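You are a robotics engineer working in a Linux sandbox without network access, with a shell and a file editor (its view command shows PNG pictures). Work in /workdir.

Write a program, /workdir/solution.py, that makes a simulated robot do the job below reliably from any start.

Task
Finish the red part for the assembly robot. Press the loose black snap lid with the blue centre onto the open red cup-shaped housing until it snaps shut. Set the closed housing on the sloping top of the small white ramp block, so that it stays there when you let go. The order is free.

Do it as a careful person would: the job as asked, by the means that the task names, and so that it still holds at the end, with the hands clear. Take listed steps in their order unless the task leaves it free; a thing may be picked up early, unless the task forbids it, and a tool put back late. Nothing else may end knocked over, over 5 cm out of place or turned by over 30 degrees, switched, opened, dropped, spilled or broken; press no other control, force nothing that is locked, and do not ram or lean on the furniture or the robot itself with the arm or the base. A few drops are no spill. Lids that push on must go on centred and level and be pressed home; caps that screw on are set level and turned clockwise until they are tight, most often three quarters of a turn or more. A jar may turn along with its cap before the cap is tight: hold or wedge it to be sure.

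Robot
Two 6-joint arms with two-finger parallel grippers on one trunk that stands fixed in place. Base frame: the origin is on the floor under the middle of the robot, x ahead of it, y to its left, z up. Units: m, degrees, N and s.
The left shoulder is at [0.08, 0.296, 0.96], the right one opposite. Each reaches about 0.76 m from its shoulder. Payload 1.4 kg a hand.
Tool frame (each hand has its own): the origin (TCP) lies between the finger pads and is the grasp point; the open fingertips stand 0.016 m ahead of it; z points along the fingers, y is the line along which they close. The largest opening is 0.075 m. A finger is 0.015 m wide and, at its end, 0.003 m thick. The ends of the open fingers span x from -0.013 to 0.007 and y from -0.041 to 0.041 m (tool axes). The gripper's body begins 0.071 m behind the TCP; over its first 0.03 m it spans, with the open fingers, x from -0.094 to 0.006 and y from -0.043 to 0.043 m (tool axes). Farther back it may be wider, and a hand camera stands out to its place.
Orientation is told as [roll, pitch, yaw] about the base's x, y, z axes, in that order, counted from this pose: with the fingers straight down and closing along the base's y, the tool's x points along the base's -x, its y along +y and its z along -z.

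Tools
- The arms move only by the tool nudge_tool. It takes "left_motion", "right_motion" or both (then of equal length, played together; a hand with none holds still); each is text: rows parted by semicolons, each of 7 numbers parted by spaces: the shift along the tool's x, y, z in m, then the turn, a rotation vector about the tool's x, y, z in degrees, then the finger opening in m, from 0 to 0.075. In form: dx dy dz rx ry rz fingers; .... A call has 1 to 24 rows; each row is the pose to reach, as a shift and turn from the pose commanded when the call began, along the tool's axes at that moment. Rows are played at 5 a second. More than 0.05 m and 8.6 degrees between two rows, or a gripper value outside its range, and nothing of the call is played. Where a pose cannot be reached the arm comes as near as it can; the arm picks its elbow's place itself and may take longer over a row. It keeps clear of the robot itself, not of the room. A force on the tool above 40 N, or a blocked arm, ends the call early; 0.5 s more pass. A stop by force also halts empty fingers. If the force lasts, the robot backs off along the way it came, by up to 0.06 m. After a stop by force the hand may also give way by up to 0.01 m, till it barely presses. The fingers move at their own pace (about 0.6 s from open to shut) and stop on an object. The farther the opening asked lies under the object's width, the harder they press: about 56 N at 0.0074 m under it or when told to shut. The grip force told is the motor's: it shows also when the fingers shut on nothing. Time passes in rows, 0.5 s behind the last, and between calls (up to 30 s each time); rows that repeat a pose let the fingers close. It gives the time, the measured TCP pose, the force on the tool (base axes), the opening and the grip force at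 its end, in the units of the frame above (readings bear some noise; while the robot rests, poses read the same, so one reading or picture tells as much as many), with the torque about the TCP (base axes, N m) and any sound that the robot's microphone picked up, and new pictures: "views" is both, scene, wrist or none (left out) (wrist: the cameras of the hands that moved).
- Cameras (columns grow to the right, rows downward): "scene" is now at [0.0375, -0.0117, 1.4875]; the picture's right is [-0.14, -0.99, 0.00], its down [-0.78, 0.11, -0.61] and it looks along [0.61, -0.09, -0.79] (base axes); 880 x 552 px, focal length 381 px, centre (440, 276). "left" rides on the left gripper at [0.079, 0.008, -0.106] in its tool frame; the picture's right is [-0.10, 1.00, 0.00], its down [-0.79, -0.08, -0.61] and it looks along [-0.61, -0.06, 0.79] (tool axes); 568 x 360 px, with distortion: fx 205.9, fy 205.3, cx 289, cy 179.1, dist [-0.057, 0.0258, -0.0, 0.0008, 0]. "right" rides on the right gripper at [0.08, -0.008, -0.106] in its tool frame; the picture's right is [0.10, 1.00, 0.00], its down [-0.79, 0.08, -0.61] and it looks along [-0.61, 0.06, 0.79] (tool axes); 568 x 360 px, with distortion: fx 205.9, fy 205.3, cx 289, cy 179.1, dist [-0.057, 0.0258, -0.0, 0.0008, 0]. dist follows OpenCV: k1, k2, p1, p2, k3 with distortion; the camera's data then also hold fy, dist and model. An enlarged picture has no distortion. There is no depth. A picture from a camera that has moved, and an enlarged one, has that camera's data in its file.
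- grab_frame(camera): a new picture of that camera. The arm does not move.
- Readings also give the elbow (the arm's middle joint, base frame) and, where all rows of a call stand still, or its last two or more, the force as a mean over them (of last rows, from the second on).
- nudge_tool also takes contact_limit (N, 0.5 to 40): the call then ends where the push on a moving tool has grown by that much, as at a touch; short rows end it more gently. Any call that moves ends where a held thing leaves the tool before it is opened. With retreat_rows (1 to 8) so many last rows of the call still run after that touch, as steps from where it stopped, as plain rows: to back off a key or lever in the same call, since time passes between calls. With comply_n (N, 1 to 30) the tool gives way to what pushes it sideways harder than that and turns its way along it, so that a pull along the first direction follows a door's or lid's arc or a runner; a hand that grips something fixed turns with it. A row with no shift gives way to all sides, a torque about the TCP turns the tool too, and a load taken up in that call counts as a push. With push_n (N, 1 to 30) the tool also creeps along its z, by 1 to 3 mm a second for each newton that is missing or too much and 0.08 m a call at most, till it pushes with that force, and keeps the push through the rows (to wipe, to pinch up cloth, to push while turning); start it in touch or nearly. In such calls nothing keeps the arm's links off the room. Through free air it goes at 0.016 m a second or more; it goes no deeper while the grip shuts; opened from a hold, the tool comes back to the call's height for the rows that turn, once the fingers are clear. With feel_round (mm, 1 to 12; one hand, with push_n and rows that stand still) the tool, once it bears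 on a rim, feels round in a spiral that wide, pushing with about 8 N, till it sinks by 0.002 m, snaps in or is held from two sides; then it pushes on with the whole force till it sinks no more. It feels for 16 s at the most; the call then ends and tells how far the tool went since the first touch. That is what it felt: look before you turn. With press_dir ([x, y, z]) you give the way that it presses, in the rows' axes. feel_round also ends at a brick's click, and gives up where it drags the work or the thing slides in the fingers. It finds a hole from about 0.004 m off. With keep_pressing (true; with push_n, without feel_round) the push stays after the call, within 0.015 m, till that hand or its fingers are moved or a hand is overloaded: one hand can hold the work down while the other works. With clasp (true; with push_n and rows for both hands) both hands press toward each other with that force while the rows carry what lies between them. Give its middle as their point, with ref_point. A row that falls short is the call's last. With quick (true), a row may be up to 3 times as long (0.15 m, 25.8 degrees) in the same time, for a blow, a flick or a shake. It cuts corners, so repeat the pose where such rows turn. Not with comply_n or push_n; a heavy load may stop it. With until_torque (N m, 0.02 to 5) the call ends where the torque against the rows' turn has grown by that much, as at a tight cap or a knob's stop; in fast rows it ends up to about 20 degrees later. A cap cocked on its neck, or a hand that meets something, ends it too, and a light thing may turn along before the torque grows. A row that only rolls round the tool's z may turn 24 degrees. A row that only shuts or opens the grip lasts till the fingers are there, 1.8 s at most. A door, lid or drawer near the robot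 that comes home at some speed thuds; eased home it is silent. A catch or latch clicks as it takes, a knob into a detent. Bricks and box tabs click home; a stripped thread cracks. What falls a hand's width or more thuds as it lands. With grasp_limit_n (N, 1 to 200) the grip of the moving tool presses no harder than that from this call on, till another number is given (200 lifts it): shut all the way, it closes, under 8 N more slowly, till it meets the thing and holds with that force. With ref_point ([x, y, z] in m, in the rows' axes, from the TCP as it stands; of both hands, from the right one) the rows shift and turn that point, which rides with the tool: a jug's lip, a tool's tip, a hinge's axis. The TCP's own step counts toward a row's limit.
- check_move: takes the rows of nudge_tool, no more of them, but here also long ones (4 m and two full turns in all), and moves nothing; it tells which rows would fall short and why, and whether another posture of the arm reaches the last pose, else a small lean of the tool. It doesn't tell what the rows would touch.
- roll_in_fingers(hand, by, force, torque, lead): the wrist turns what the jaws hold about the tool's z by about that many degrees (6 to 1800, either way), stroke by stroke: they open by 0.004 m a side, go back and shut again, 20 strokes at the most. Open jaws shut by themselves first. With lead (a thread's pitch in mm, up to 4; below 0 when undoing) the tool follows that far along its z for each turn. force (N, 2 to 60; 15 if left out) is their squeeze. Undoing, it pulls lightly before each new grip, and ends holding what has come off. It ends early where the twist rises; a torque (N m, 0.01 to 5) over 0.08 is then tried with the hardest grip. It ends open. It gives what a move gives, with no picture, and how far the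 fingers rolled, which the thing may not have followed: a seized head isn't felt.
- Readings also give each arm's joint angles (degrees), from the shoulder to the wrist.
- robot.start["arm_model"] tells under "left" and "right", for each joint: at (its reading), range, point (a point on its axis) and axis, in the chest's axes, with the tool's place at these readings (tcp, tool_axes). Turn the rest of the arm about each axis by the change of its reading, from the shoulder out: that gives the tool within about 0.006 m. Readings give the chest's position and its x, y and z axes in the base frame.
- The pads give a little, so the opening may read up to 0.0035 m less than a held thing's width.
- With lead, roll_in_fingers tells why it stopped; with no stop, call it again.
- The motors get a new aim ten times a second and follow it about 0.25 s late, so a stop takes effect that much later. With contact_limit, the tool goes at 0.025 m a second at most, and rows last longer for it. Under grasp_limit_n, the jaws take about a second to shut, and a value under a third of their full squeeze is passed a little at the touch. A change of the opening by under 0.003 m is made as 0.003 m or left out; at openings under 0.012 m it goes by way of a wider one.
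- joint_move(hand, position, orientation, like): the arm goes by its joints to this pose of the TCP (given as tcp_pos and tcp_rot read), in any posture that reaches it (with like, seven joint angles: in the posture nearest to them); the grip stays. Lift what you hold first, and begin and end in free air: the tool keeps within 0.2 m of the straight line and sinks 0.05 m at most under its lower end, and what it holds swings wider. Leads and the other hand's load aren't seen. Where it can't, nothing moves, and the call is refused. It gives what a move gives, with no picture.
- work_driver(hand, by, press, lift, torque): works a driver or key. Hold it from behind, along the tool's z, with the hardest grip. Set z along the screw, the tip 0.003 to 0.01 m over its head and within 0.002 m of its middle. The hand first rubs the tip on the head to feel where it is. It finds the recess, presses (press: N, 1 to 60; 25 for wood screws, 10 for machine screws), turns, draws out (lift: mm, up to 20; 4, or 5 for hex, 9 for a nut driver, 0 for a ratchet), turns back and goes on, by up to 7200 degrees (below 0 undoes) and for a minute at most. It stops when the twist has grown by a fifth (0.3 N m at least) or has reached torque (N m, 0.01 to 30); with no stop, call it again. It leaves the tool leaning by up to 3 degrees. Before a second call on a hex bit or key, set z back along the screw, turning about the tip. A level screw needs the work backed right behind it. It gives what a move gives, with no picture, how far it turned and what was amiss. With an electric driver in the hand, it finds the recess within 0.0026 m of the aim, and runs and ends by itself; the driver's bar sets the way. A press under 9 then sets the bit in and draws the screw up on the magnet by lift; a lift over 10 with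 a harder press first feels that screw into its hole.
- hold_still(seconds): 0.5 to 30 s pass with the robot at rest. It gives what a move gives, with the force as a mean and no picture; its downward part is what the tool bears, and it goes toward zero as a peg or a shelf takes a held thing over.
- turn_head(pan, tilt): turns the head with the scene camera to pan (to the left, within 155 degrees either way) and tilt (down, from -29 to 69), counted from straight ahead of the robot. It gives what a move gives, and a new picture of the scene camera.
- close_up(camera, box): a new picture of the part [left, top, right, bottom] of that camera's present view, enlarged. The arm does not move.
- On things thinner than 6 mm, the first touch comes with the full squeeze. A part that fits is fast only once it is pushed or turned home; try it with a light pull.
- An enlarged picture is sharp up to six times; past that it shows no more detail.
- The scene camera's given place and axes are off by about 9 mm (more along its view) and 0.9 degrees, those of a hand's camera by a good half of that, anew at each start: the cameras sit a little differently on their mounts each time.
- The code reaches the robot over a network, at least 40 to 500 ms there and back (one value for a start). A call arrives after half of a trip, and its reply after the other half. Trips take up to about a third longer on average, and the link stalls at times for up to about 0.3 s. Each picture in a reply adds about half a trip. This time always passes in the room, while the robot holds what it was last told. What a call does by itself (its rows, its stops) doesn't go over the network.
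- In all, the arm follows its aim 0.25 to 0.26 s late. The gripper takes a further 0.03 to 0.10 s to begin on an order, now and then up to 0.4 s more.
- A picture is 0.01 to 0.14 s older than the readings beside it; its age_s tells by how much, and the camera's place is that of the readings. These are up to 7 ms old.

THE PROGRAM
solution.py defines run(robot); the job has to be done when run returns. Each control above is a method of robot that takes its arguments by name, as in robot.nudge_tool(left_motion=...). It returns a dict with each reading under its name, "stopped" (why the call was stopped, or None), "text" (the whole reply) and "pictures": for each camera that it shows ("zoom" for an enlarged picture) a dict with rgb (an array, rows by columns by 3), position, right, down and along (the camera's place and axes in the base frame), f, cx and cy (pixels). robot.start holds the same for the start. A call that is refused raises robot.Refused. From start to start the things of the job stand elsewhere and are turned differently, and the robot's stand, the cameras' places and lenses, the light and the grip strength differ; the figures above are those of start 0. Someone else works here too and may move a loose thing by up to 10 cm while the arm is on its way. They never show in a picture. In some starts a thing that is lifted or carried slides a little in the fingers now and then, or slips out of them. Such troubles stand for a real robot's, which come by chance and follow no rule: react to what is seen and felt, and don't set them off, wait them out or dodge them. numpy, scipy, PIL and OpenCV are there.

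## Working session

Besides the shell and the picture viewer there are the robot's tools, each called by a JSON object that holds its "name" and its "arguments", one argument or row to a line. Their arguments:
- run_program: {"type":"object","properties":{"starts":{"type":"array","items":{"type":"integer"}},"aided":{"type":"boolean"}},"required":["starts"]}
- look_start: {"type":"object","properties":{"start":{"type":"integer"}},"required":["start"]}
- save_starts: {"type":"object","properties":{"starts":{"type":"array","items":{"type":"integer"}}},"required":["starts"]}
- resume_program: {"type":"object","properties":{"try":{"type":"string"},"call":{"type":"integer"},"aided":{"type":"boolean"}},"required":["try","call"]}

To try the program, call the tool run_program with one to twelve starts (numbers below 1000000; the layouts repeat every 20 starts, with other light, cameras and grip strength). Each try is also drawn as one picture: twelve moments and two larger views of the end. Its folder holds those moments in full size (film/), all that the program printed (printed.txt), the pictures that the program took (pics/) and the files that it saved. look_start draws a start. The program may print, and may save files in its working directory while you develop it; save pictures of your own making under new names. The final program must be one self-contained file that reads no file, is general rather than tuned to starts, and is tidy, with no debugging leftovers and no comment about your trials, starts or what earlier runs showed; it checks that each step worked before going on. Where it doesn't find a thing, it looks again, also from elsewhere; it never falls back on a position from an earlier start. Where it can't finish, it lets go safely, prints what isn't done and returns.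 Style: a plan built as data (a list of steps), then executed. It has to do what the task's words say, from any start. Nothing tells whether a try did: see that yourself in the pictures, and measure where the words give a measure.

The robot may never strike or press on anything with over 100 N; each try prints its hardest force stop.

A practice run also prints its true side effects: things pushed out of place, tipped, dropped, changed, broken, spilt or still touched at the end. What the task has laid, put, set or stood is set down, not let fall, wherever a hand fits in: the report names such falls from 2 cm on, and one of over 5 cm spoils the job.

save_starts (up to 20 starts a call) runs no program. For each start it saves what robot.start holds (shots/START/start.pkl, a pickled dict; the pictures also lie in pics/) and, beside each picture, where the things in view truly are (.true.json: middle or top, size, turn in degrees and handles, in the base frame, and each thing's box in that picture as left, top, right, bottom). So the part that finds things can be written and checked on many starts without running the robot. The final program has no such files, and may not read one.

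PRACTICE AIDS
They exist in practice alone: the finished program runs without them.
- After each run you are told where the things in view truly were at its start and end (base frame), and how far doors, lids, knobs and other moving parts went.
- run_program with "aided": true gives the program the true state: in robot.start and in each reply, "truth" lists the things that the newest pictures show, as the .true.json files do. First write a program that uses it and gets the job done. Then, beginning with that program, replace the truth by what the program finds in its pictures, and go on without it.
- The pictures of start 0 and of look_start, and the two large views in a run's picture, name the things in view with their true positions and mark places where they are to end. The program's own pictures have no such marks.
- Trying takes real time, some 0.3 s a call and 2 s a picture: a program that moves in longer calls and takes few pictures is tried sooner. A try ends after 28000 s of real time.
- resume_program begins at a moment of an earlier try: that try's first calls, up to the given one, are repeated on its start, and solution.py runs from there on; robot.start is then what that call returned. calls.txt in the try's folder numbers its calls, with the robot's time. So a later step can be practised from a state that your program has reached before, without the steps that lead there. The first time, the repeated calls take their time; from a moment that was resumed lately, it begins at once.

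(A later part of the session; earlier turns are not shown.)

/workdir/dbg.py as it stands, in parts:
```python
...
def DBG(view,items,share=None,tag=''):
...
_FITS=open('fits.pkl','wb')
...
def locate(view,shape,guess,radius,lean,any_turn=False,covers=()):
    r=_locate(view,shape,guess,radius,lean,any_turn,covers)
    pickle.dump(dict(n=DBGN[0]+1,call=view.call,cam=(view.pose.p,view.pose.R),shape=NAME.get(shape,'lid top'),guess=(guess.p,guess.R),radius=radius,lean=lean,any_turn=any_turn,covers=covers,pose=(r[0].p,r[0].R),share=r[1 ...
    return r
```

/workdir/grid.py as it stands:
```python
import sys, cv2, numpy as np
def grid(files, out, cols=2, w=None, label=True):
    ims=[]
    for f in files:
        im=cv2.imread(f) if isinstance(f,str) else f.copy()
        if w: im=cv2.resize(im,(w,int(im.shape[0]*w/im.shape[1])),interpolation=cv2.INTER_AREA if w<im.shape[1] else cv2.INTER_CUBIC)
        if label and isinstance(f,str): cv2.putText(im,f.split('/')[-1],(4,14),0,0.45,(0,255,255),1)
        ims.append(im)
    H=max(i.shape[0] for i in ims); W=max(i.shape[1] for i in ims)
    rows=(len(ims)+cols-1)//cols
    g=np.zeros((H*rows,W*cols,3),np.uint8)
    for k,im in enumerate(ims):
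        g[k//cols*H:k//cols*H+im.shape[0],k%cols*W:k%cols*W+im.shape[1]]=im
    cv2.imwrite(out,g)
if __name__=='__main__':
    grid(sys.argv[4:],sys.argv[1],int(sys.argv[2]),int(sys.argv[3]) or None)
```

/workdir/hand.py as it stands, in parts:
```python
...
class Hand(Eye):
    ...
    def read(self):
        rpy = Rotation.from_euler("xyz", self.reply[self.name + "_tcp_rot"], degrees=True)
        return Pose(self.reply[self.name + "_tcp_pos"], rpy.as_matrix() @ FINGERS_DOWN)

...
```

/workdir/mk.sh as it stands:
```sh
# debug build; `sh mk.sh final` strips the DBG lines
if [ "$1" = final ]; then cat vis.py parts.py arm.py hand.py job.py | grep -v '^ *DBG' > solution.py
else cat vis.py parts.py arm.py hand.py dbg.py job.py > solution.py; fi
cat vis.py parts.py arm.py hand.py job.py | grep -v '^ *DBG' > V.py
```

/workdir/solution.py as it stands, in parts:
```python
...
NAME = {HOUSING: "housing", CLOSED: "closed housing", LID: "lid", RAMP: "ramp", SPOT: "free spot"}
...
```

```bash
cd /workdir && cat solution.py | sed -n 961,1400p
```

```text
            guesses.append(Pose((*earlier.p[:2], BENCH_Z)))
        under = {LID: HOUSING, CLOSED: RAMP}.get(part)
        if under in self.places:
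            on_top = self.places[under] @ SEAT[under]
            shown = eye.whole.at_height(eye.whole.project(on_top @ middle), BENCH_Z + middle[2])
            guesses = [on_top if np.linalg.norm((guess.p - shown)[:2]) < 0.03 else guess for guess in guesses]
        best = GOOD_FIT[part]
        for guess in guesses:
            view = eye.close_up(guess @ part.cloud, 0.03)
            seen, share = eye.spot(view, part, guess, 0.03, any_turn=part is RAMP)
            if share >= best:
                place = view.at_height(view.project(seen.p), guess.p[2])
                best, self.places[part] = share, Pose(place, turn_onto(seen.axis, guess.axis) @ seen.R)

    def hiding(self, hand, part):
        """The parts that may stand in front of this one, as the hand's camera sees them."""
        def distance(pose):
            return np.linalg.norm(pose.p - hand.whole.pose.p)

        things = [(shape, pose) for shape, pose in parts_but(self.places, part)
                  if shape is not hand.load and 0.06 < distance(pose) < distance(self.places[part]) - 0.03]
        return things + ([(hand.load, hand.load_pose)] if hand.load else [])

    def refind(self, hand, part, radius, view=None):
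        guess = self.places[part]
        view = view or hand.close_up(guess @ part.cloud, radius)
        seen, share = hand.spot(view, part, guess, radius, self.hiding(hand, part))
        if share < GOOD_FIT[part]:
            raise Trouble(f"the {NAME[part]} is not where it was")
        self.places[part] = hand.level_by(seen, guess.axis)

    def arrive(self, hand, part):
        """Takes the first close looks at a part. What the estimate was off by, the others are off by too.

        A large error means that the part has been moved, unless it is the same as before the last survey:
        then it lies in the cameras.
        """
        guess = self.places[part]
        try:
            self.refind(hand, part, 0.035)
        except Trouble:
            if hand.load:
                raise
            self.refind(hand, part, 0.07)
        self.refind(hand, part, 0.012)
        error = self.places[part].p - guess.p
        large = np.linalg.norm(error) > 0.04 or abs(error[2]) > 0.022
        if large and all(np.linalg.norm(error - earlier) > 0.015 for earlier in hand.large_errors):
            hand.large_errors.append(error)
            raise Trouble(f"the {NAME[part]} seems to have been moved")
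        for other in self.places:
            if other is not part:
                self.places[other] = self.places[other].shifted(error)

    def check_load(self, hand, view=None):
        """Sees how the load sits in the fingers now."""
        if hand.load is CLOSED and not self.snapped:
            hand.load, hand.held = LID, hand.held @ SEAT[HOUSING]
            raise Trouble("the lid has popped off the housing")
        shape, guess = LID_TOP if hand.load is LID else hand.load, hand.load_pose
        seen, share = hand.spot(view or hand.close_up(guess @ shape.cloud, 0.008), shape, guess, 0.008)
        if share < FAIR_FIT:
            raise Trouble(f"the {NAME[hand.load]} has shifted in the fingers")
        hand.held = hand.pose.inverse() @ seen

    def sight(self, hand, onto):
        """How far the load is off centre, off level and above its seat, from one picture of both."""
        points = np.vstack([self.places[onto] @ onto.cloud, hand.load_pose @ hand.load.cloud])
        view = hand.close_up(points, 0.005)
        self.check_load(hand, view)
        self.refind(hand, onto, 0.008, view)
        load, aim = hand.load_pose, self.places[onto] @ self.aim
        return np.linalg.norm((load.p - aim.p)[:2]), angle_between(load.axis, aim.axis), load.p[2] - aim.p[2]

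    def stands_askew(self, hand):
        """Whether the closed housing rides on the ramp's lip or rail, from one picture of both."""
        housing, ramp = self.places[CLOSED], self.places[RAMP]
        view = hand.close_up(np.vstack([housing @ CLOSED.cloud, ramp @ RAMP.cloud]), 0.008)
        housing, _ = hand.spot(view, CLOSED, housing, 0.008)
        seen, share = hand.spot(view, RAMP, ramp, 0.012, [(CLOSED, housing)])
        on_slope = ((seen if share >= GOOD_FIT[RAMP] else ramp) @ SEAT[RAMP]).inverse() @ housing
        raised = (on_slope @ rings((FLANGE_RADIUS, 0)))[:, 2].max()
        return angle_between(on_slope.axis, UP) > ASKEW_LEAN and raised > ASKEW_GAP

    # -------- planning

    def transfer(self, part, onto, places):
        """The cost of taking a part to its seat, and that transfer with the best hand for it."""
        for spare, extra in ((self.spare, 0), (LEAST_REACH, STRETCH_COST)):
            costs = [grasp_for(hand, part, onto, places, spare, spare)[0] + 10 * hand.arm.reach(places[onto].p)
                     for hand in self.hands]
            if min(costs) < np.inf:
                return min(costs) + extra, (self.hands[np.argmin(costs)], part, onto)
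        return np.inf, None

    def route(self, places):
        """The cost and the list of the transfers that finish the job from these places."""
        legs = [self.transfer(CLOSED, RAMP, {CLOSED: places[self.body], RAMP: places[RAMP]})]
        if not self.snapped:
            legs.insert(0, self.transfer(LID, HOUSING, places))
        return sum(cost for cost, _ in legs), [move for _, move in legs]

    def free_spots(self, hands):
        """Bare places on the bench, well clear of the parts, the handiest for these hands first."""
        others = parts_but(self.places, None)
        spots = [spot for spot in bare_places(self.head.whole)
                 if all(np.linalg.norm(spot.p - pose.p) > 0.09 for _, pose in others)]
        return sorted(spots, key=lambda spot: max(hand.arm.reach(spot.p) for hand in hands))

    def best_route(self):
        """Straight, or after the housing or the lid has been moved to where both hands reach it well."""
        cost, moves = self.route(self.places)
        spots = self.free_spots(self.hands)[:8]
        for part in (CLOSED,) if self.snapped else (HOUSING, LID):
            for spot in spots:
                rest_cost, rest = self.route({**self.places, part: spot})
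                if rest_cost + DETOUR_COST < cost:
                    _, first = self.transfer(part, SPOT, {**self.places, SPOT: spot})
                    if first:
                        cost, moves, self.places[SPOT] = rest_cost + DETOUR_COST, [first, *rest], spot
                if rest_cost < STRETCH_COST:
                    break
        return moves if cost < np.inf else None

    def clearing(self, part):
        """A transfer that only takes this part to a free spot."""
        for spot in self.free_spots(self.hands)[:8]:
            self.places[SPOT] = spot
            _, move = self.transfer(part, SPOT, self.places)
            if move:
                return [move]
        return None

    def plan(self):
        """The steps to take next."""
        if self.on_ramp():
            return []
        if not self.snapped and np.linalg.norm((self.places[LID].p - self.places[HOUSING].p)[:2]) < 0.038:
            moves = self.clearing(LID)
        else:
            moves = self.best_route() or self.clearing(self.body)
        if not moves:
            raise Trouble("the parts are out of reach")
        finish = {SPOT: self.set_down, HOUSING: self.press_home, RAMP: self.set_on_ramp}
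        return [Step(action, hand, part, onto) for hand, part, onto in moves
                for action in (self.pick, finish[onto], self.review)]

    # -------- moves that the steps share

    def rise(self, hand):
        short = BENCH_Z + TRAVEL_HEIGHT - hand.tip[2]
        if short > 0.008:
            hand.travel(hand.pose.shifted(UP * short))

    def park(self, hand):
        home = hand.arm.station(40, 0.25, 0)
        if np.linalg.norm(home.p - hand.pose.p) > 0.03:
            self.rise(hand)
            hand.opening = WIDE
            hand.travel(home)

    def reachable(self, tool, part):
        if not tool:
            self.spare += 0.005
            raise Trouble(f"the {NAME[part]} is hard to reach")
        return tool

    def seated(self, hand, onto):
        """The tool's pose with the load on its seat; that is the aim from now on."""
        tools = (seating(hand, hand.load, onto, self.places, hand.held.inverse(), spare)[1]
                 for spare in (AMPLE_REACH / 2, LEAST_REACH))
        tool = self.reachable(next(filter(None, tools), None), onto).shifted(UP * self.allowance * (onto is RAMP))
        self.aim = self.places[onto].inverse() @ tool @ hand.held
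        return tool

    def grip(self, hand, part):
        """Shuts the fingers on the part and tells whether they lie well; if they lie too high or low, opens them."""
        hand.set_fingers(SHUT)
        if not hand.grips:
            raise Trouble(f"the fingers missed the {NAME[part]}")
        hand.load, hand.held = part, hand.pose.inverse() @ self.places[part]
        self.check_load(hand)
        if abs((hand.held.inverse() @ TIP)[2] - GRIP_HEIGHT[part]) > GRIP_SLACK[part] + MM:
            hand.set_fingers(READY)
        return hand.grips

    def carry(self, hand, onto, rise):
        """Takes the load to above its seat, as low as the parts on the way allow."""
        goal, others = self.seated(hand, onto).shifted(UP * rise), parts_but(self.places, hand.load)
        points, radii = hand_balls(hand.width)
        foot = hand.held @ hand.load.cloud[::6]
        points, radii = np.vstack([points, foot]), np.r_[radii, np.zeros(len(foot))]
        for height in self.places[RAMP].p[2] + np.arange(CARRY_HEIGHT[hand.load], 0.07, 0.005):
            start, end = (pose.shifted(UP * max(height - (pose @ hand.held).p[2], least))
                          for pose, least in ((hand.pose, 0.012), (goal, 0.0)))
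            way = [start.toward(end, part) for part in np.linspace(0, 1, 15)]
            if all(min(gaps(pose @ points, radii, others)) > 0.01 for pose in way):
                break
        hand.travel(start, stride=0.012)
        self.check_load(hand)
        hand.travel(end, stride=0.02)
        self.check_load(hand)

    def hover(self, hand, onto, rise):
        """Carries the load to where its seat is thought to be, then to just above where it is seen."""
        self.carry(hand, onto, rise)
        self.arrive(hand, onto)
        hand.travel(self.seated(hand, onto).shifted(UP * 0.018), stride=0.012)
        self.sight(hand, onto)

    def landings(self, hand, onto):
        """Lowers the load to its seat, anew after each miss; yields the gap whenever it is there, centred and level."""
        limit, first = LANDING[onto], self.places[onto].p
        for _ in range(LANDING_TRIES):
            self.seated(hand, onto)
            aim = self.places[onto] @ self.aim
            R = turn_onto(hand.load_pose.axis, aim.axis) @ hand.pose.R
            hand.go(Pose(aim.p + UP * 0.01 - R @ hand.held.p, R), near=0.003, stride=0.01)
            off_centre, off_level, gap = self.sight(hand, onto)
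            for _ in range(6):
                if np.linalg.norm((self.places[onto].p - first)[:2]) > limit.drift:
                    raise Trouble(f"the {NAME[onto]} gives way under the {NAME[hand.load]}")
                if off_centre > limit.off_centre or off_level > limit.off_level:
                    break
                if gap < limit.widest_gap:
                    yield gap
                else:
                    hand.sink(min(gap - limit.aimed_gap, limit.step))
                off_centre, off_level, gap = self.sight(hand, onto)
            if gap < 0.006:
                hand.sink(-0.007)
                self.sight(hand, onto)
        raise Trouble(f"the {NAME[hand.load]} does not come down on the middle of the {NAME[onto]}")

    def push(self, hand):
        """Presses the lid harder and harder, as far as the arm can; tells whether it has snapped home."""
        point, pushed = hand.load_pose.p, 0.0
        for force in PUSHES:
            more = hand.arm.lag_for(hand.joints, point - hand.pose.p, -UP * force)
            if self.snapped or hand.arm.stray(hand.joints, hand.lag + more) > LONGEST_LAG:
                break
            hand.lean_on(point, -UP * force)
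            pushed += force
        hand.lean_on(point, UP * pushed)
        return self.snapped

    def holds_fast(self, hand):
        """Tries the lid with a light pull: the housing comes along if it has snapped home."""
        height = hand.pose.p[2]
        hand.sink(-0.012)
        self.places[HOUSING] = self.places[HOUSING].shifted(UP * (hand.pose.p[2] - height) / 2)
        if self.sight(hand, HOUSING)[2] < 2 * HOME_GAP and hand.pose.p[2] > height + 0.005:
            self.sounds.append("snap")
            hand.touch_down()
        return self.snapped

    def release(self, hand, part, place, opening=READY):
        """Opens the fingers, draws them back, and sees that the part has stayed."""
        self.places[part] = place
        hand.ease()
        hand.set_fingers(opening)
        hand.travel(hand.pose.shifted(-0.04 * hand.pose.axis), stride=0.012)
        self.refind(hand, part, 0.015)

    # -------- the steps

    def pick(self, hand, part, onto):
        def grasp():
            return self.reachable(grasp_for(hand, part, onto, self.places, LEAST_REACH, self.spare)[1]
                                  or grasp_for(hand, part, onto, self.places, LEAST_REACH, LEAST_REACH)[1], part)

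        over = part.cloud[:, 2].max() - GRIP_HEIGHT[part]
        if not hand.knows_camera:
            hand.learn_camera()
        hand.travel(grasp().shifted(UP * (over + 0.045)))
        self.arrive(hand, part)
        grip = self.places[part].inverse() @ grasp()
        hand.opening = READY
        hand.travel(self.places[part] @ grip.shifted(UP * (over + 0.012)), stride=0.015)
        self.refind(hand, part, 0.015)
        hand.go(self.places[part] @ grip.shifted(UP * 0.004), stride=0.01)
        for _ in range(14):
            self.refind(hand, part, 0.008)
            miss = self.places[part] @ (UP * GRIP_HEIGHT[part]) - hand.tip
            if np.linalg.norm(miss[:2]) > 0.002 or abs(miss[2]) > GRIP_SLACK[part]:
                hand.creep(miss, least=np.array([0.001, 0.8 * GRIP_SLACK[part], 0.001]))
            elif self.grip(hand, part):
                return
        raise Trouble(f"the fingers do not settle round the {NAME[part]}")

    def set_down(self, hand, part, onto):
        self.carry(hand, onto, 0.018)
        hand.touch_down()
        self.check_load(hand)
        self.release(hand, part, Pose(hand.load_pose.p))

    def press_home(self, hand, part, onto):
        self.hover(hand, onto, 0.02)
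        for gap in self.landings(hand, onto):
            if self.push(hand) or (gap < HOME_GAP and self.holds_fast(hand)):
                break
        del self.places[LID], self.places[HOUSING]
        self.release(hand, CLOSED, Pose(hand.load_pose.p - SEAT[HOUSING].p))

    def set_on_ramp(self, hand, part, onto):
        """The fingers open wide, so that the housing slides down to the lip without coming to lean on one."""
        self.set_flat = False
        self.hover(hand, onto, 0.03)
        try:
            next(self.landings(hand, onto))
        except Trouble:
            self.allowance = min(self.allowance + MORE_GAP, MOST_GAP)
            raise
        self.release(hand, part, self.places[onto] @ SEAT[onto], WIDE)
        self.set_flat = not self.stands_askew(hand)
        if not self.on_ramp():
            raise Trouble("the closed housing does not stand flat on the ramp")

    def review(self, hand, part, onto):
        """With the hands clear, sees that everything stands where the plan has it."""
        expected = self.places
        self.survey()
        if not self.places.keys() <= expected.keys():
            raise Trouble("the lid has not stayed as it was")
        errors = [(pose.p - expected[thing].p)[:2] for thing, pose in self.places.items()]
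        if np.linalg.norm(np.ptp(errors, axis=0)) > 0.03:
            raise Trouble("a part has been moved")
        if onto is RAMP and not self.on_ramp():
            raise Trouble("the closed housing has not stayed on the ramp")

    # -------- after a failed step

    def put_aside(self, hand):
        hand.ease()
        self.head.overview()
        for spot in self.free_spots([hand]):
            self.places[SPOT] = Pose((*spot.p[:2], self.places[RAMP].p[2]))
            if seating(hand, hand.load, SPOT, self.places, hand.held.inverse(), AMPLE_REACH)[1]:
                return self.set_down(hand, hand.load, SPOT)

    def let_go(self, hand):
        """Puts down whatever the hand still holds, on a free spot if there is one, and opens the fingers."""
        if hand.load is LID and self.snapped:
            hand.load = None
        for _ in range(2):
            if hand.load and hand.grips:
                with suppress(Trouble):
                    self.put_aside(hand)
        if hand.load and hand.grips:
            hand.touch_down()
        hand.load = None
        if hand.opening == SHUT and hand.width > 0.005:
            hand.ease()
            hand.set_fingers(READY)


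def run(robot):
    job = Job(robot)
    for _ in range(ROUNDS):
        try:
            for hand in job.hands:
                job.let_go(hand)
            job.survey()
            plan = job.plan()
            for action, hand, part, onto in plan:
                action(hand, part, onto)
            if job.on_ramp():
                print("Done: the lid is snapped shut and the closed housing stands on the ramp.")
                return
        except (Trouble, robot.Refused) as trouble:
            print(f"A step failed: {trouble}.")
    for hand in job.hands:
        with suppress(Trouble, robot.Refused):
            job.let_go(hand)
            job.park(hand)
    print("Not done:", "the closed housing is not seen to stand on the ramp." if job.snapped
          else "the lid is not snapped shut, and the housing is not on the ramp.")
```

```bash
cd /workdir && grep -n -B3 -A3 "DBG" hand.py job.py parts.py vis.py arm.py | head -150; cat dbg.py
```

```text
hand.py-64-        """The shape's pose near the guess and how well it fits; `before` lists shapes and poses that may hide it."""
hand.py-65-        covers = [cover(view, other.cloud, pose) for other, pose in before]
hand.py-66-        pose, share = locate(view, shape, guess, radius, self.lean, any_turn, covers)
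hand.py:67:        DBG(view, [(shape, pose)], share, NAME.get(shape, "lid top"))
hand.py-68-        return pose, share
hand.py-69-
hand.py-70-
--
hand.py-139-        way = self.arm.line(aim, aim + change, stride)
hand.py-140-        self.play(way + way[-1:] * hold)
hand.py-141-        self.lag = aim + change - self.joints
hand.py:142:        DBGMOVE(self, change)
hand.py-143-        if self.load and not self.grips:
hand.py-144-            raise Trouble(f"the {NAME[self.load]} has left the {self.name} hand")
hand.py-145-        if not loaded:
--
hand.py-159-                raise Trouble(f"the {self.name} hand cannot reach its goal")
hand.py-160-            angles = joints - self.joints
hand.py-161-            self.advance(angles * (np.abs(angles) > LEAST_TURN), stride)
hand.py:162:            DBGMISS(self, goal.p)
hand.py-163-            miss = np.linalg.norm(goal.p - self.pose.p)
hand.py-164-            if miss > 0.018 and goal.p[2] < self.pose.p[2] + 0.01:
hand.py-165-                self.ease()
--
hand.py-234-            rays.append(view.ray(end + ahead * (reach.max() - end @ ahead)) @ self.pose.R)
hand.py-235-        ranges = np.linalg.lstsq(np.column_stack([-rays[0], rays[1]]), tips[1] - tips[0], rcond=None)[0]
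hand.py-236-        errors = self.mount.p + ranges[:, None] * np.array(rays) - tips
hand.py:237:        DBG(view, [], 0, f"tips {(errors.mean(0) * 1000).round(1)} {((errors[1] - errors[0]) * 1000).round(1)}")
hand.py-238-        return errors.mean(0) if np.linalg.norm(errors[1] - errors[0]) < 0.003 else None
hand.py-239-
hand.py-240-    def learn_camera(self):
--
job.py-205-            self.refind(hand, part, 0.07)
job.py-206-        self.refind(hand, part, 0.012)
job.py-207-        error = self.places[part].p - guess.p
job.py:208:        DBGSAY("ARRIVE", NAME[part], (error * 1000).round(0))
job.py-209-        large = np.linalg.norm(error) > 0.04 or abs(error[2]) > 0.022
job.py-210-        if large and all(np.linalg.norm(error - earlier) > 0.015 for earlier in hand.large_errors):
job.py-211-            hand.large_errors.append(error)
--
job.py-231-        view = hand.close_up(points, 0.005)
job.py-232-        self.check_load(hand, view)
job.py-233-        self.refind(hand, onto, 0.008, view)
job.py:234:        DBGSIGHT(self, hand, onto)
job.py-235-        load, aim = hand.load_pose, self.places[onto] @ self.aim
job.py-236-        return np.linalg.norm((load.p - aim.p)[:2]), angle_between(load.axis, aim.axis), load.p[2] - aim.p[2]
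job.py-237-
--
job.py-243-        seen, share = hand.spot(view, RAMP, ramp, 0.012, [(CLOSED, housing)])
job.py-244-        on_slope = ((seen if share >= GOOD_FIT[RAMP] else ramp) @ SEAT[RAMP]).inverse() @ housing
job.py-245-        raised = (on_slope @ rings((FLANGE_RADIUS, 0)))[:, 2].max()
job.py:246:        DBGSAY("FLAT", (on_slope.p * 1000).round(1), round(angle_between(on_slope.axis, UP), 1), round(raised * 1000, 1), round(share, 2))
job.py-247-        return angle_between(on_slope.axis, UP) > ASKEW_LEAN and raised > ASKEW_GAP
job.py-248-
job.py-249-    # -------- planning
--
job.py-335-                 for spare in (AMPLE_REACH / 2, LEAST_REACH))
job.py-336-        tool = self.reachable(next(filter(None, tools), None), onto).shifted(UP * self.allowance * (onto is RAMP))
job.py-337-        self.aim = self.places[onto].inverse() @ tool @ hand.held
job.py:338:        DBGSAY("AIM", NAME[onto], "lean", round(angle_between(self.aim.axis, SEAT[onto].axis), 1))
job.py-339-        return tool
job.py-340-
job.py-341-    def grip(self, hand, part):
--
job.py-345-            raise Trouble(f"the fingers missed the {NAME[part]}")
job.py-346-        hand.load, hand.held = part, hand.pose.inverse() @ self.places[part]
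job.py-347-        self.check_load(hand)
job.py:348:        DBGSAY("GRIP", NAME[part], (hand.held.inverse() @ TIP * 1000).round(1))
job.py-349-        if abs((hand.held.inverse() @ TIP)[2] - GRIP_HEIGHT[part]) > GRIP_SLACK[part] + MM:
job.py-350-            hand.set_fingers(READY)
job.py-351-        return hand.grips
--
job.py-408-            hand.lean_on(point, -UP * force)
job.py-409-            pushed += force
job.py-410-        hand.lean_on(point, UP * pushed)
job.py:411:        DBGSAY("PUSH", pushed, self.snapped)
job.py-412-        return self.snapped
job.py-413-
job.py-414-    def holds_fast(self, hand):
--
job.py-449-        for _ in range(14):
job.py-450-            self.refind(hand, part, 0.008)
job.py-451-            miss = self.places[part] @ (UP * GRIP_HEIGHT[part]) - hand.tip
job.py:452:            DBGSAY("GRIPMISS", (miss * 1000).round(1))
job.py-453-            if np.linalg.norm(miss[:2]) > 0.002 or abs(miss[2]) > GRIP_SLACK[part]:
job.py-454-                hand.creep(miss, least=np.array([0.001, 0.8 * GRIP_SLACK[part], 0.001]))
job.py-455-            elif self.grip(hand, part):
--
job.py-467-        for gap in self.landings(hand, onto):
job.py-468-            if self.push(hand) or (gap < HOME_GAP and self.holds_fast(hand)):
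job.py-469-                break
job.py:470:        DBGSIGHT2(self, hand, onto, 'AFTER')
job.py-471-        del self.places[LID], self.places[HOUSING]
job.py-472-        self.release(hand, CLOSED, Pose(hand.load_pose.p - SEAT[HOUSING].p))
job.py-473-
--
job.py-482-            raise
job.py-483-        self.release(hand, part, self.places[onto] @ SEAT[onto], WIDE)
job.py-484-        self.set_flat = not self.stands_askew(hand)
job.py:485:        DBGSAY("ONRAMP", (((self.places[RAMP] @ SEAT[RAMP]).inverse() @ self.places[CLOSED].p) * 1000).round(1))
job.py-486-        if not self.on_ramp():
job.py-487-            raise Trouble("the closed housing does not stand flat on the ramp")
job.py-488-
--
job.py-493-        if not self.places.keys() <= expected.keys():
job.py-494-            raise Trouble("the lid has not stayed as it was")
job.py-495-        errors = [(pose.p - expected[thing].p)[:2] for thing, pose in self.places.items()]
job.py:496:        DBGSAY("REVIEW", *((e * 1000).round(0) for e in errors))
job.py-497-        if np.linalg.norm(np.ptp(errors, axis=0)) > 0.03:
job.py-498-            raise Trouble("a part has been moved")
job.py-499-        if onto is RAMP and not self.on_ramp():
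--
job.py-533-                job.let_go(hand)
job.py-534-            job.survey()
job.py-535-            plan = job.plan()
job.py:536:            DBGSAY("PLAN", [(s.hand.name[0], NAME.get(s.part), NAME.get(s.onto)) for s in plan[::3]])
job.py-537-            for action, hand, part, onto in plan:
job.py:538:                DBGSAY("STEP", action.__name__, hand.name, NAME.get(part), NAME.get(onto))
job.py-539-                action(hand, part, onto)
job.py-540-            if job.on_ramp():
job.py-541-                print("Done: the lid is snapped shut and the closed housing stands on the ramp.")
job.py-542-                return
job.py-543-        except (Trouble, robot.Refused) as trouble:
job.py:544:            DBGSAY("TROUBLE", trouble)
job.py-545-            print(f"A step failed: {trouble}.")
job.py-546-    for hand in job.hands:
job.py-547-        with suppress(Trouble, robot.Refused):


np.set_printoptions(precision=4,suppress=True,linewidth=200)
DBGN=[0]
_LOG=open('log.txt','w')
_TAG=['']
def DBGSAY(*a,end=None):
    if end: _TAG[0]=a[0]; return
    if a[0]=='SIGHT' and _TAG[0]: a=(_TAG[0],)+a[1:]; _TAG[0]=''
    print(*a,file=_LOG,flush=True)
def DBG(view,items,share=None,tag=''):
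    im=cv2.cvtColor((255*(np.clip(view.rgb,0,255)/255)**0.7).astype(np.uint8),cv2.COLOR_RGB2BGR)
    for shape,pose in items:
        if pose is None: continue
        for f,pts,n in shape.edges(view,pose):
            for u,v in view.project(pose@pts):
                if abs(u)<1e4 and abs(v)<1e4: cv2.circle(im,(int(round(u)),int(round(v))),1,(0,255,0),-1)
    DBGN[0]+=1
    cv2.putText(im,f'{DBGN[0]} {tag} {np.round(share,2) if share is not None else ""}',(4,34),0,0.6,(0,255,255),2)
    cv2.imwrite(f'dbg_{DBGN[0]:03d}.jpg',im)
    DBGSAY(f'   pic {DBGN[0]} {tag}',*[f'{pose.p} lean {turn_of(turn_onto(UP,pose.axis))[:2].round(1)}' for _,pose in items if pose is not None],'share',np.round(share,2) if share is not None else '')
def DBGMOVE(h,change):
    r=h.reply
    extra={k:v for k,v in r.items() if not k.startswith(('left_','right_','chest','head','text','truth','pictures')) and k!='t' and v is not None and 'allow' not in k}
    DBGSAY(f'   {h.name[0]} t{r["t"]} at',(h.pose.p*1000).round(1),'q',h.joints,'lag',h.lag.round(2),'F',r.get(h.name+'_mean force',r[h.name+'_wrist_force']),'w',h.width,r[h.name+'_grip_force'],extra or '')
def DBGMISS(h,p):
    a=np.radians(h.arm.heading(p)); d=(h.pose.p-p)*1000
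    DBGSAY('      miss r,t,z',np.round([d[0]*np.cos(a)+d[1]*np.sin(a),-d[0]*np.sin(a)+d[1]*np.cos(a),d[2]],1))
def DBGSIGHT(job,h,onto,tag='SIGHT'):
    load=h.pose@h.held; seat=job.places[onto]@job.aim; d=turn(-UP*h.arm.heading(seat.p))@(load.p-seat.p)*1000
    g=h.held.inverse()
    DBGSAY(tag,NAME[onto],'rtz',d.round(2),'ang',round(angle_between(load.axis,seat.axis),1),'tip in part',((g@TIP)*1000).round(1),'g',round(angle_between(-g.axis,UP),1),'skew',turn_of(h.skew).round(1))
def DBGSIGHT2(job,h,onto,tag):
    keep=h.skew,dict(job.places),h.held
    DBGSAY(tag,end=' ')
    try: job.sight(h,onto)
    except Trouble: DBGSAY('SIGHT failed')
    if tag!='AFTER': h.skew,job.places,h.held=keep; h.note()
import pickle
_FITS=open('fits.pkl','wb')
_vi=View.__init__
def _view(self,picture): _vi(self,picture); self.call=int(np.asarray(picture['rgb'],np.int64).sum())
View.__init__=_view
_locate=locate
def locate(view,shape,guess,radius,lean,any_turn=False,covers=()):
    r=_locate(view,shape,guess,radius,lean,any_turn,covers)
    pickle.dump(dict(n=DBGN[0]+1,call=view.call,cam=(view.pose.p,view.pose.R),shape=NAME.get(shape,'lid top'),guess=(guess.p,guess.R),radius=radius,lean=lean,any_turn=any_turn,covers=covers,pose=(r[0].p,r[0].R),share=r[1]),_FITS); _FITS.flush()
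    return r
```

```bash
cd /workdir && python3 - <<'E'
s=open('hand.py').read()
s=s.replace('''        pose, share = locate(view, shape, guess, radius, self.lean, any_turn, covers)
        DBG(view, [(shape, pose)], share, NAME.get(shape, "lid top"))
        return pose, share
''','''        return locate(view, shape, guess, radius, self.lean, any_turn, covers)
''')
open('hand.py','w').write(s)
s=open('dbg.py').read()
s=s.replace("; _FITS.flush()\n    return r","; _FITS.flush()\n    DBG(view,[(shape,r[0])],r[1],NAME.get(shape,'lid top'))\n    return r")
open('dbg.py','w').write(s)
E
sh mk.sh final && python3 -m py_compile solution.py && awk 'length>120' solution.py | wc -l && grep -c DBG solution.py; cp solution.py keep/final_ctx10_a.py; python3 -m pyflakes solution.py 2>&1 | head
```

```text
0
0
python3.13: No module named pyflakes
```

{"name": "run_program", "arguments": {
  "starts": [412,413,414,415,416,417,418,419,420,421,422,423]
}}

```text
start 412: the program ran to its end; ended at 279 s after 204 calls; force stops 0; side effects: none; picture: runs/058_start412/film.png
truly, at the start (base frame, m): flanged housing middle [0.539, 0.066, 0.932], turned -66.0 degrees; steep ramp block middle [0.429, 0.203, 0.938], turned -93.0 degrees; card box middle [0.645, 0.288, 0.95], turned 21.0 degrees; fixture board middle [0.669, 0.524, 0.923], turned 0.0 degrees
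truly, at the end (base frame, m): flanged housing middle [0.424, 0.194, 0.951], turned -48.0 degrees; steep ramp block middle [0.429, 0.203, 0.938], turned -93.0 degrees; snap lid middle [0.424, 0.188, 0.964], turned 50.0 degrees; bench scale tare button middle [0.594, -0.553, 0.939], slid to -0.0 (shut 0.0, open 0.002); workpiece middle [0.499, 0.76, 0.933], turned 50.0 degrees; workpiece middle [0.473, 0.796, 0.933], turned 0.0 degrees; small plastic case middle [0.407, 0.618, 0.662], turned 0.0 degrees; fixture board middle [0.669, 0.524, 0.923], turned 0.0 degrees; card box middle [0.645, 0.288, 0.95], turned 21.0 degrees; bench scale middle [0.68, -0.498, 0.929], turned -90.0 degrees
truly, parts that move: bench scale tare button slides from 0 (shut) to 2 (open) mm: -0 at the start, -0 to -0 on the way, -0 at the end
Done: the lid is snapped shut and the closed housing stands on the ramp.

start 413: the program ran to its end; ended at 331 s after 252 calls; force stops 0; side effects: none; picture: runs/058_start413/film.png
truly, at the start (base frame, m): flanged housing middle [0.48, 0.004, 0.932], turned -56.0 degrees; steep ramp block middle [0.513, 0.176, 0.938], turned 158.0 degrees; card box middle [0.645, 0.338, 0.95], turned 21.0 degrees; snap lid middle [0.5, -0.173, 0.925], turned 0.0 degrees
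truly, at the end (base frame, m): flanged housing middle [0.505, 0.182, 0.951], turned -33.0 degrees; steep ramp block middle [0.513, 0.176, 0.938], turned 157.0 degrees; snap lid middle [0.5, 0.184, 0.964], turned 45.0 degrees; bench scale tare button middle [0.594, -0.623, 0.939], slid to -0.0 (shut 0.0, open 0.002); card box middle [0.645, 0.338, 0.95], turned 21.0 degrees; blue kit tray middle [0.665, -0.368, 0.926], turned 0.0 degrees; workpiece middle [0.665, -0.343, 0.936], turned 120.0 degrees; workpiece middle [0.499, 0.81, 0.933], turned 50.0 degrees; fixture board middle [0.669, 0.574, 0.923], turned 0.0 degrees
truly, parts that move: bench scale tare button slides from 0 (shut) to 2 (open) mm: -0 at the start, -0 to -0 on the way, -0 at the end; feed belt key slides from 0 (shut) to 3 (open) mm: -0 at the start, -0 to -0 on the way, -0 at the end; place key slides from 0 (shut) to 3 (open) mm: -0 at the start, -0 to -0 on the way, -0 at the end
A step failed: the housing is hard to reach.
Done: the lid is snapped shut and the closed housing stands on the ramp.

start 414: the program ran to its end; ended at 139 s after 108 calls; force stops 0; side effects: none; picture: runs/058_start414/film.png
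truly, at the start (base frame, m): flanged housing middle [0.534, 0.161, 0.932], turned -86.0 degrees; steep ramp block middle [0.438, 0.165, 0.938], turned 2.0 degrees; card box middle [0.645, 0.388, 0.95], turned 21.0 degrees; snap lid middle [0.5, 0.013, 0.925], turned 0.0 degrees; bench scale tare button middle [0.594, -0.437, 0.939], slid to -0.0 (shut 0.0, open 0.002)
truly, at the end (base frame, m): flanged housing middle [0.448, 0.161, 0.951], turned -87.0 degrees; steep ramp block middle [0.438, 0.165, 0.938], turned 2.0 degrees; snap lid middle [0.453, 0.161, 0.964], turned 18.0 degrees; bench scale tare button middle [0.594, -0.437, 0.939], slid to -0.0 (shut 0.0, open 0.002); card box middle [0.645, 0.388, 0.95], turned 21.0 degrees
truly, parts that move: bench scale tare button slides from 0 (shut) to 2 (open) mm: -0 at the start, -0 to -0 on the way, -0 at the end
Done: the lid is snapped shut and the closed housing stands on the ramp.

start 415: the program ran to its end; ended at 163 s after 144 calls; force stops 0; side effects: none; picture: runs/058_start415/film.png
truly, at the start (base frame, m): flanged housing middle [0.508, 0.031, 0.932], turned -104.0 degrees; steep ramp block middle [0.559, 0.201, 0.938], turned -14.0 degrees; bench scale tare button middle [0.594, -0.531, 0.939], slid to -0.0 (shut 0.0, open 0.002); card box middle [0.645, 0.438, 0.95], turned 21.0 degrees; snap lid middle [0.5, -0.081, 0.925], turned 0.0 degrees
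truly, at the end (base frame, m): flanged housing middle [0.567, 0.193, 0.951], turned -84.0 degrees; steep ramp block middle [0.559, 0.201, 0.938], turned -14.0 degrees; bench scale tare button middle [0.594, -0.531, 0.939], slid to -0.0 (shut 0.0, open 0.002); card box middle [0.645, 0.438, 0.95], turned 21.0 degrees; snap lid middle [0.573, 0.192, 0.964], turned 47.0 degrees; gauge probe middle [0.655, -0.625, 1.092], slid to -0.0 (shut 0.0, open 0.05)
truly, parts that move: bench scale tare button slides from 0 (shut) to 2 (open) mm: -0 at the start, -0 to -0 on the way, -0 at the end; feed belt key slides from 0 (shut) to 3 (open) mm: -0 at the start, -0 to -0 on the way, -0 at the end; gauge probe slides from 0 (shut) to 50 (open) mm: -0 at the start, -0 to -0 on the way, -0 at the end; place key slides from 0 (shut) to 3 (open) mm: -0 at the start, -0 to -0 on the way, -0 at the end
Done: the lid is snapped shut and the closed housing stands on the ramp.

start 416: the program ran to its end; ended at 96 s after 93 calls; force stops 0; side effects: none; picture: runs/058_start416/film.png
truly, at the start (base frame, m): flanged housing middle [0.498, 0.092, 0.932], turned -173.0 degrees; steep ramp block middle [0.492, 0.36, 0.938], turned -34.0 degrees; snap lid middle [0.5, 0.025, 0.925], turned 0.0 degrees; card box middle [0.645, 0.388, 0.95], turned 21.0 degrees; bench scale tare button middle [0.594, -0.425, 0.939], slid to -0.0 (shut 0.0, open 0.002)
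truly, at the end (base frame, m): flanged housing middle [0.5, 0.353, 0.951], turned -138.0 degrees; steep ramp block middle [0.492, 0.36, 0.938], turned -34.0 degrees; snap lid middle [0.504, 0.35, 0.964], turned 42.0 degrees; bench scale tare button middle [0.594, -0.425, 0.939], slid to -0.0 (shut 0.0, open 0.002); card box middle [0.645, 0.388, 0.95], turned 21.0 degrees
truly, parts that move: bench scale tare button slides from 0 (shut) to 2 (open) mm: -0 at the start, -0 to -0 on the way, -0 at the end
Done: the lid is snapped shut and the closed housing stands on the ramp.

start 417: the program ran to its end; ended at 138 s after 114 calls; force stops 0; side effects: none; picture: runs/058_start417/film.png
truly, at the start (base frame, m): flanged housing middle [0.502, -0.059, 0.932], turned 82.0 degrees; steep ramp block middle [0.52, 0.049, 0.938], turned 23.0 degrees; card box middle [0.645, 0.238, 0.95], turned 21.0 degrees; bench scale tare button middle [0.594, -0.585, 0.939], slid to -0.0 (shut 0.0, open 0.002); fixture board middle [0.669, 0.474, 0.923], turned 0.0 degrees; snap lid middle [0.5, -0.135, 0.925], turned 0.0 degrees
truly, at the end (base frame, m): flanged housing middle [0.532, 0.049, 0.951], turned 93.0 degrees; steep ramp block middle [0.521, 0.049, 0.938], turned 23.0 degrees; workpiece middle [0.499, 0.71, 0.933], turned 50.0 degrees; workpiece middle [0.473, 0.746, 0.933], turned 0.0 degrees; bench scale tare button middle [0.594, -0.585, 0.939], slid to -0.0 (shut 0.0, open 0.002); small plastic case middle [0.407, 0.568, 0.662], turned 0.0 degrees; fixture board middle [0.669, 0.474, 0.923], turned 0.0 degrees; blue kit tray middle [0.665, -0.33, 0.926], turned 0.0 degrees; bench scale middle [0.68, -0.53, 0.929], turned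 -90.0 degrees; workpiece middle [0.665, -0.305, 0.936], turned 120.0 degrees
truly, parts that move: bench scale tare button slides from 0 (shut) to 2 (open) mm: -0 at the start, -0 to -0 on the way, -0 at the end
Done: the lid is snapped shut and the closed housing stands on the ramp.

start 418: the program ran to its end; ended at 184 s after 128 calls; force stops 0; side effects: none; picture: runs/058_start418/film.png
truly, at the start (base frame, m): flanged housing middle [0.56, 0.097, 0.932], turned -35.0 degrees; steep ramp block middle [0.432, 0.126, 0.938], turned -175.0 degrees; card box middle [0.645, 0.338, 0.95], turned 21.0 degrees; bench scale tare button middle [0.594, -0.515, 0.939], slid to -0.0 (shut 0.0, open 0.002); snap lid middle [0.5, -0.065, 0.925], turned 0.0 degrees
truly, at the end (base frame, m): flanged housing middle [0.421, 0.129, 0.951], turned -44.0 degrees; steep ramp block middle [0.431, 0.126, 0.938], turned -175.0 degrees; bench scale tare button middle [0.594, -0.515, 0.939], slid to -0.0 (shut 0.0, open 0.002); snap lid middle [0.415, 0.129, 0.964], turned 38.0 degrees; card box middle [0.645, 0.338, 0.95], turned 21.0 degrees; fixture board middle [0.669, 0.574, 0.923], turned 0.0 degrees; bench scale middle [0.68, -0.46, 0.929], turned -90.0 degrees
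truly, parts that move: bench scale tare button slides from 0 (shut) to 2 (open) mm: -0 at the start, -0 to -0 on the way, -0 at the end; feed belt key slides from 0 (shut) to 3 (open) mm: -0 at the start, -0 to -0 on the way, -0 at the end
Done: the lid is snapped shut and the closed housing stands on the ramp.

start 419: the program ran to its end; ended at 136 s after 101 calls; force stops 0; side effects: none; picture: runs/058_start419/film.png
truly, at the start (base frame, m): flanged housing middle [0.456, -0.086, 0.932], turned -138.0 degrees; steep ramp block middle [0.495, 0.101, 0.938], turned -64.0 degrees; card box middle [0.645, 0.338, 0.95], turned 21.0 degrees; snap lid middle [0.5, -0.187, 0.925], turned 0.0 degrees; bench scale tare button middle [0.594, -0.637, 0.939], slid to -0.0 (shut 0.0, open 0.002)
truly, at the end (base frame, m): flanged housing middle [0.498, 0.092, 0.951], turned -118.0 degrees; steep ramp block middle [0.495, 0.101, 0.938], turned -64.0 degrees; bench scale tare button middle [0.594, -0.637, 0.939], slid to -0.0 (shut 0.0, open 0.002); card box middle [0.645, 0.338, 0.95], turned 21.0 degrees; workpiece middle [0.499, 0.81, 0.933], turned 50.0 degrees; blue kit tray middle [0.665, -0.382, 0.926], turned 0.0 degrees; workpiece middle [0.665, -0.357, 0.936], turned 120.0 degrees; fixture board middle [0.669, 0.574, 0.923], turned 0.0 degrees
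truly, parts that move: bench scale tare button slides from 0 (shut) to 2 (open) mm: -0 at the start, -0 to -0 on the way, -0 at the end; feed belt key slides from 0 (shut) to 3 (open) mm: -0 at the start, -0 to -0 on the way, -0 at the end; place key slides from 0 (shut) to 3 (open) mm: -0 at the start, -0 to -0 on the way, -0 at the end; index key slides from 0 (shut) to 3 (open) mm: -0 at the start, -0 to -0 on the way, -0 at the end
Done: the lid is snapped shut and the closed housing stands on the ramp.

start 420: the program ran to its end; ended at 167 s after 136 calls; force stops 0; side effects: none; picture: runs/058_start420/film.png
truly, at the start (base frame, m): flanged housing middle [0.514, -0.045, 0.932], turned 53.0 degrees; steep ramp block middle [0.576, 0.085, 0.938], turned 52.0 degrees; snap lid middle [0.55, -0.111, 0.925], turned 0.0 degrees; card box middle [0.695, 0.288, 0.95], turned 21.0 degrees; workpiece middle [0.715, -0.281, 0.936], turned 120.0 degrees; blue kit tray middle [0.715, -0.306, 0.926], turned 0.0 degrees
truly, at the end (base frame, m): flanged housing middle [0.585, 0.09, 0.951], turned 67.0 degrees; steep ramp block middle [0.576, 0.085, 0.938], turned 51.0 degrees; bench scale tare button middle [0.644, -0.561, 0.939], slid to -0.0 (shut 0.0, open 0.002); workpiece middle [0.549, 0.76, 0.933], turned 50.0 degrees; workpiece middle [0.523, 0.796, 0.933], turned 0.0 degrees
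truly, parts that move: bench scale tare button slides from 0 (shut) to 2 (open) mm: -0 at the start, -0 to -0 on the way, -0 at the end
Done: the lid is snapped shut and the closed housing stands on the ramp.

start 421: the program ran to its end; ended at 175 s after 185 calls; force stops 0; side effects: none; picture: runs/058_start421/film.png
truly, at the start (base frame, m): flanged housing middle [0.479, 0.077, 0.932], turned 113.0 degrees; steep ramp block middle [0.48, 0.168, 0.938], turned -149.0 degrees; card box middle [0.645, 0.288, 0.95], turned 21.0 degrees; bench scale tare button middle [0.594, -0.537, 0.939], slid to -0.0 (shut 0.0, open 0.002); fixture board middle [0.669, 0.524, 0.923], turned 0.0 degrees; snap lid middle [0.5, -0.087, 0.925], turned 0.0 degrees
truly, at the end (base frame, m): flanged housing middle [0.471, 0.165, 0.951], turned 125.0 degrees; steep ramp block middle [0.48, 0.168, 0.938], turned -149.0 degrees; snap lid middle [0.466, 0.162, 0.964], turned 49.0 degrees; bench scale tare button middle [0.594, -0.537, 0.939], slid to -0.0 (shut 0.0, open 0.002); workpiece middle [0.499, 0.76, 0.933], turned 50.0 degrees; small plastic case middle [0.407, 0.618, 0.662], turned 0.0 degrees; card box middle [0.645, 0.288, 0.95], turned 21.0 degrees; fixture board middle [0.669, 0.524, 0.923], turned 0.0 degrees; bench scale middle [0.68, -0.482, 0.929], turned -90.0 degrees
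truly, parts that move: bench scale tare button slides from 0 (shut) to 2 (open) mm: -0 at the start, -0 to -0 on the way, -0 at the end; feed belt key slides from 0 (shut) to 3 (open) mm: -0 at the start, -0 to -0 on the way, -0 at the end
Done: the lid is snapped shut and the closed housing stands on the ramp.

start 422: the program ran to its end; ended at 222 s after 174 calls; force stops 0; side effects: none; picture: runs/058_start422/film.png
truly, at the start (base frame, m): flanged housing middle [0.555, 0.004, 0.932], turned -167.0 degrees; steep ramp block middle [0.478, 0.235, 0.938], turned -104.0 degrees; card box middle [0.645, 0.338, 0.95], turned 21.0 degrees; snap lid middle [0.5, -0.064, 0.925], turned 0.0 degrees
truly, at the end (base frame, m): flanged housing middle [0.475, 0.226, 0.951], turned -109.0 degrees; steep ramp block middle [0.479, 0.235, 0.938], turned -104.0 degrees; snap lid middle [0.474, 0.22, 0.964], turned 52.0 degrees; bench scale tare button middle [0.594, -0.514, 0.939], slid to -0.0 (shut 0.0, open 0.002); card box middle [0.645, 0.338, 0.95], turned 21.0 degrees; workpiece middle [0.499, 0.81, 0.933], turned 50.0 degrees; bench scale middle [0.68, -0.459, 0.929], turned -90.0 degrees; fixture board middle [0.669, 0.574, 0.923], turned 0.0 degrees
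truly, parts that move: bench scale tare button slides from 0 (shut) to 2 (open) mm: -0 at the start, -0 to -0 on the way, -0 at the end; feed belt key slides from 0 (shut) to 3 (open) mm: -0 at the start, -0 to -0 on the way, -0 at the end
Done: the lid is snapped shut and the closed housing stands on the ramp.

start 423: the program ran to its end; ended at 114 s after 115 calls; force stops 0; side effects: none; picture: runs/058_start423/film.png
truly, at the start (base frame, m): flanged housing middle [0.463, -0.079, 0.932], turned 124.0 degrees; steep ramp block middle [0.491, 0.164, 0.938], turned 13.0 degrees; card box middle [0.645, 0.338, 0.95], turned 21.0 degrees; bench scale tare button middle [0.594, -0.603, 0.939], slid to -0.0 (shut 0.0, open 0.002); snap lid middle [0.5, -0.153, 0.925], turned 0.0 degrees
truly, at the end (base frame, m): flanged housing middle [0.502, 0.161, 0.951], turned 146.0 degrees; steep ramp block middle [0.491, 0.164, 0.938], turned 13.0 degrees; bench scale tare button middle [0.594, -0.603, 0.939], slid to -0.0 (shut 0.0, open 0.002); snap lid middle [0.507, 0.162, 0.964], turned 34.0 degrees; card box middle [0.645, 0.338, 0.95], turned 21.0 degrees; workpiece middle [0.499, 0.81, 0.933], turned 50.0 degrees; fixture board middle [0.669, 0.574, 0.923], turned 0.0 degrees
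truly, parts that move: bench scale tare button slides from 0 (shut) to 2 (open) mm: -0 at the start, -0 to -0 on the way, -0 at the end; feed belt key slides from 0 (shut) to 3 (open) mm: -0 at the start, -0 to -0 on the way, -0 at the end; place key slides from 0 (shut) to 3 (open) mm: -0 at the start, -0 to -0 on the way, -0 at the end
Done: the lid is snapped shut and the closed housing stands on the ramp.
```

```bash
cd /workdir && cat ends.py && python3 ends.py 058
```

```text
import sys,glob,json,cv2,numpy as np
from grid import grid
ims=[]
for d in sorted(glob.glob(f'runs/{sys.argv[1]}_*')):
    z=sorted(glob.glob(d+'/pics/*_zoom.png'),key=lambda f:int(f.split('/')[-1].split('_')[0]))
    # last hand close-up
    pick=None
    for f in z[::-1]:
        j=json.load(open(f[:-4]+'.json'))
        pos=j.get('position') or j.get('camera',{}).get('position')
        if pos[2]<1.3: pick=f;break
    im=cv2.imread(pick); im=cv2.rotate(im,cv2.ROTATE_180); h,w=im.shape[:2]; s=300/max(h,w)
    im=cv2.resize(im,None,fx=s,fy=s,interpolation=cv2.INTER_AREA)
    cv2.putText(im,d.split('start')[1],(4,16),0,0.55,(0,255,255),2); ims.append(im)
grid(ims,'view/ends.png',4)
```

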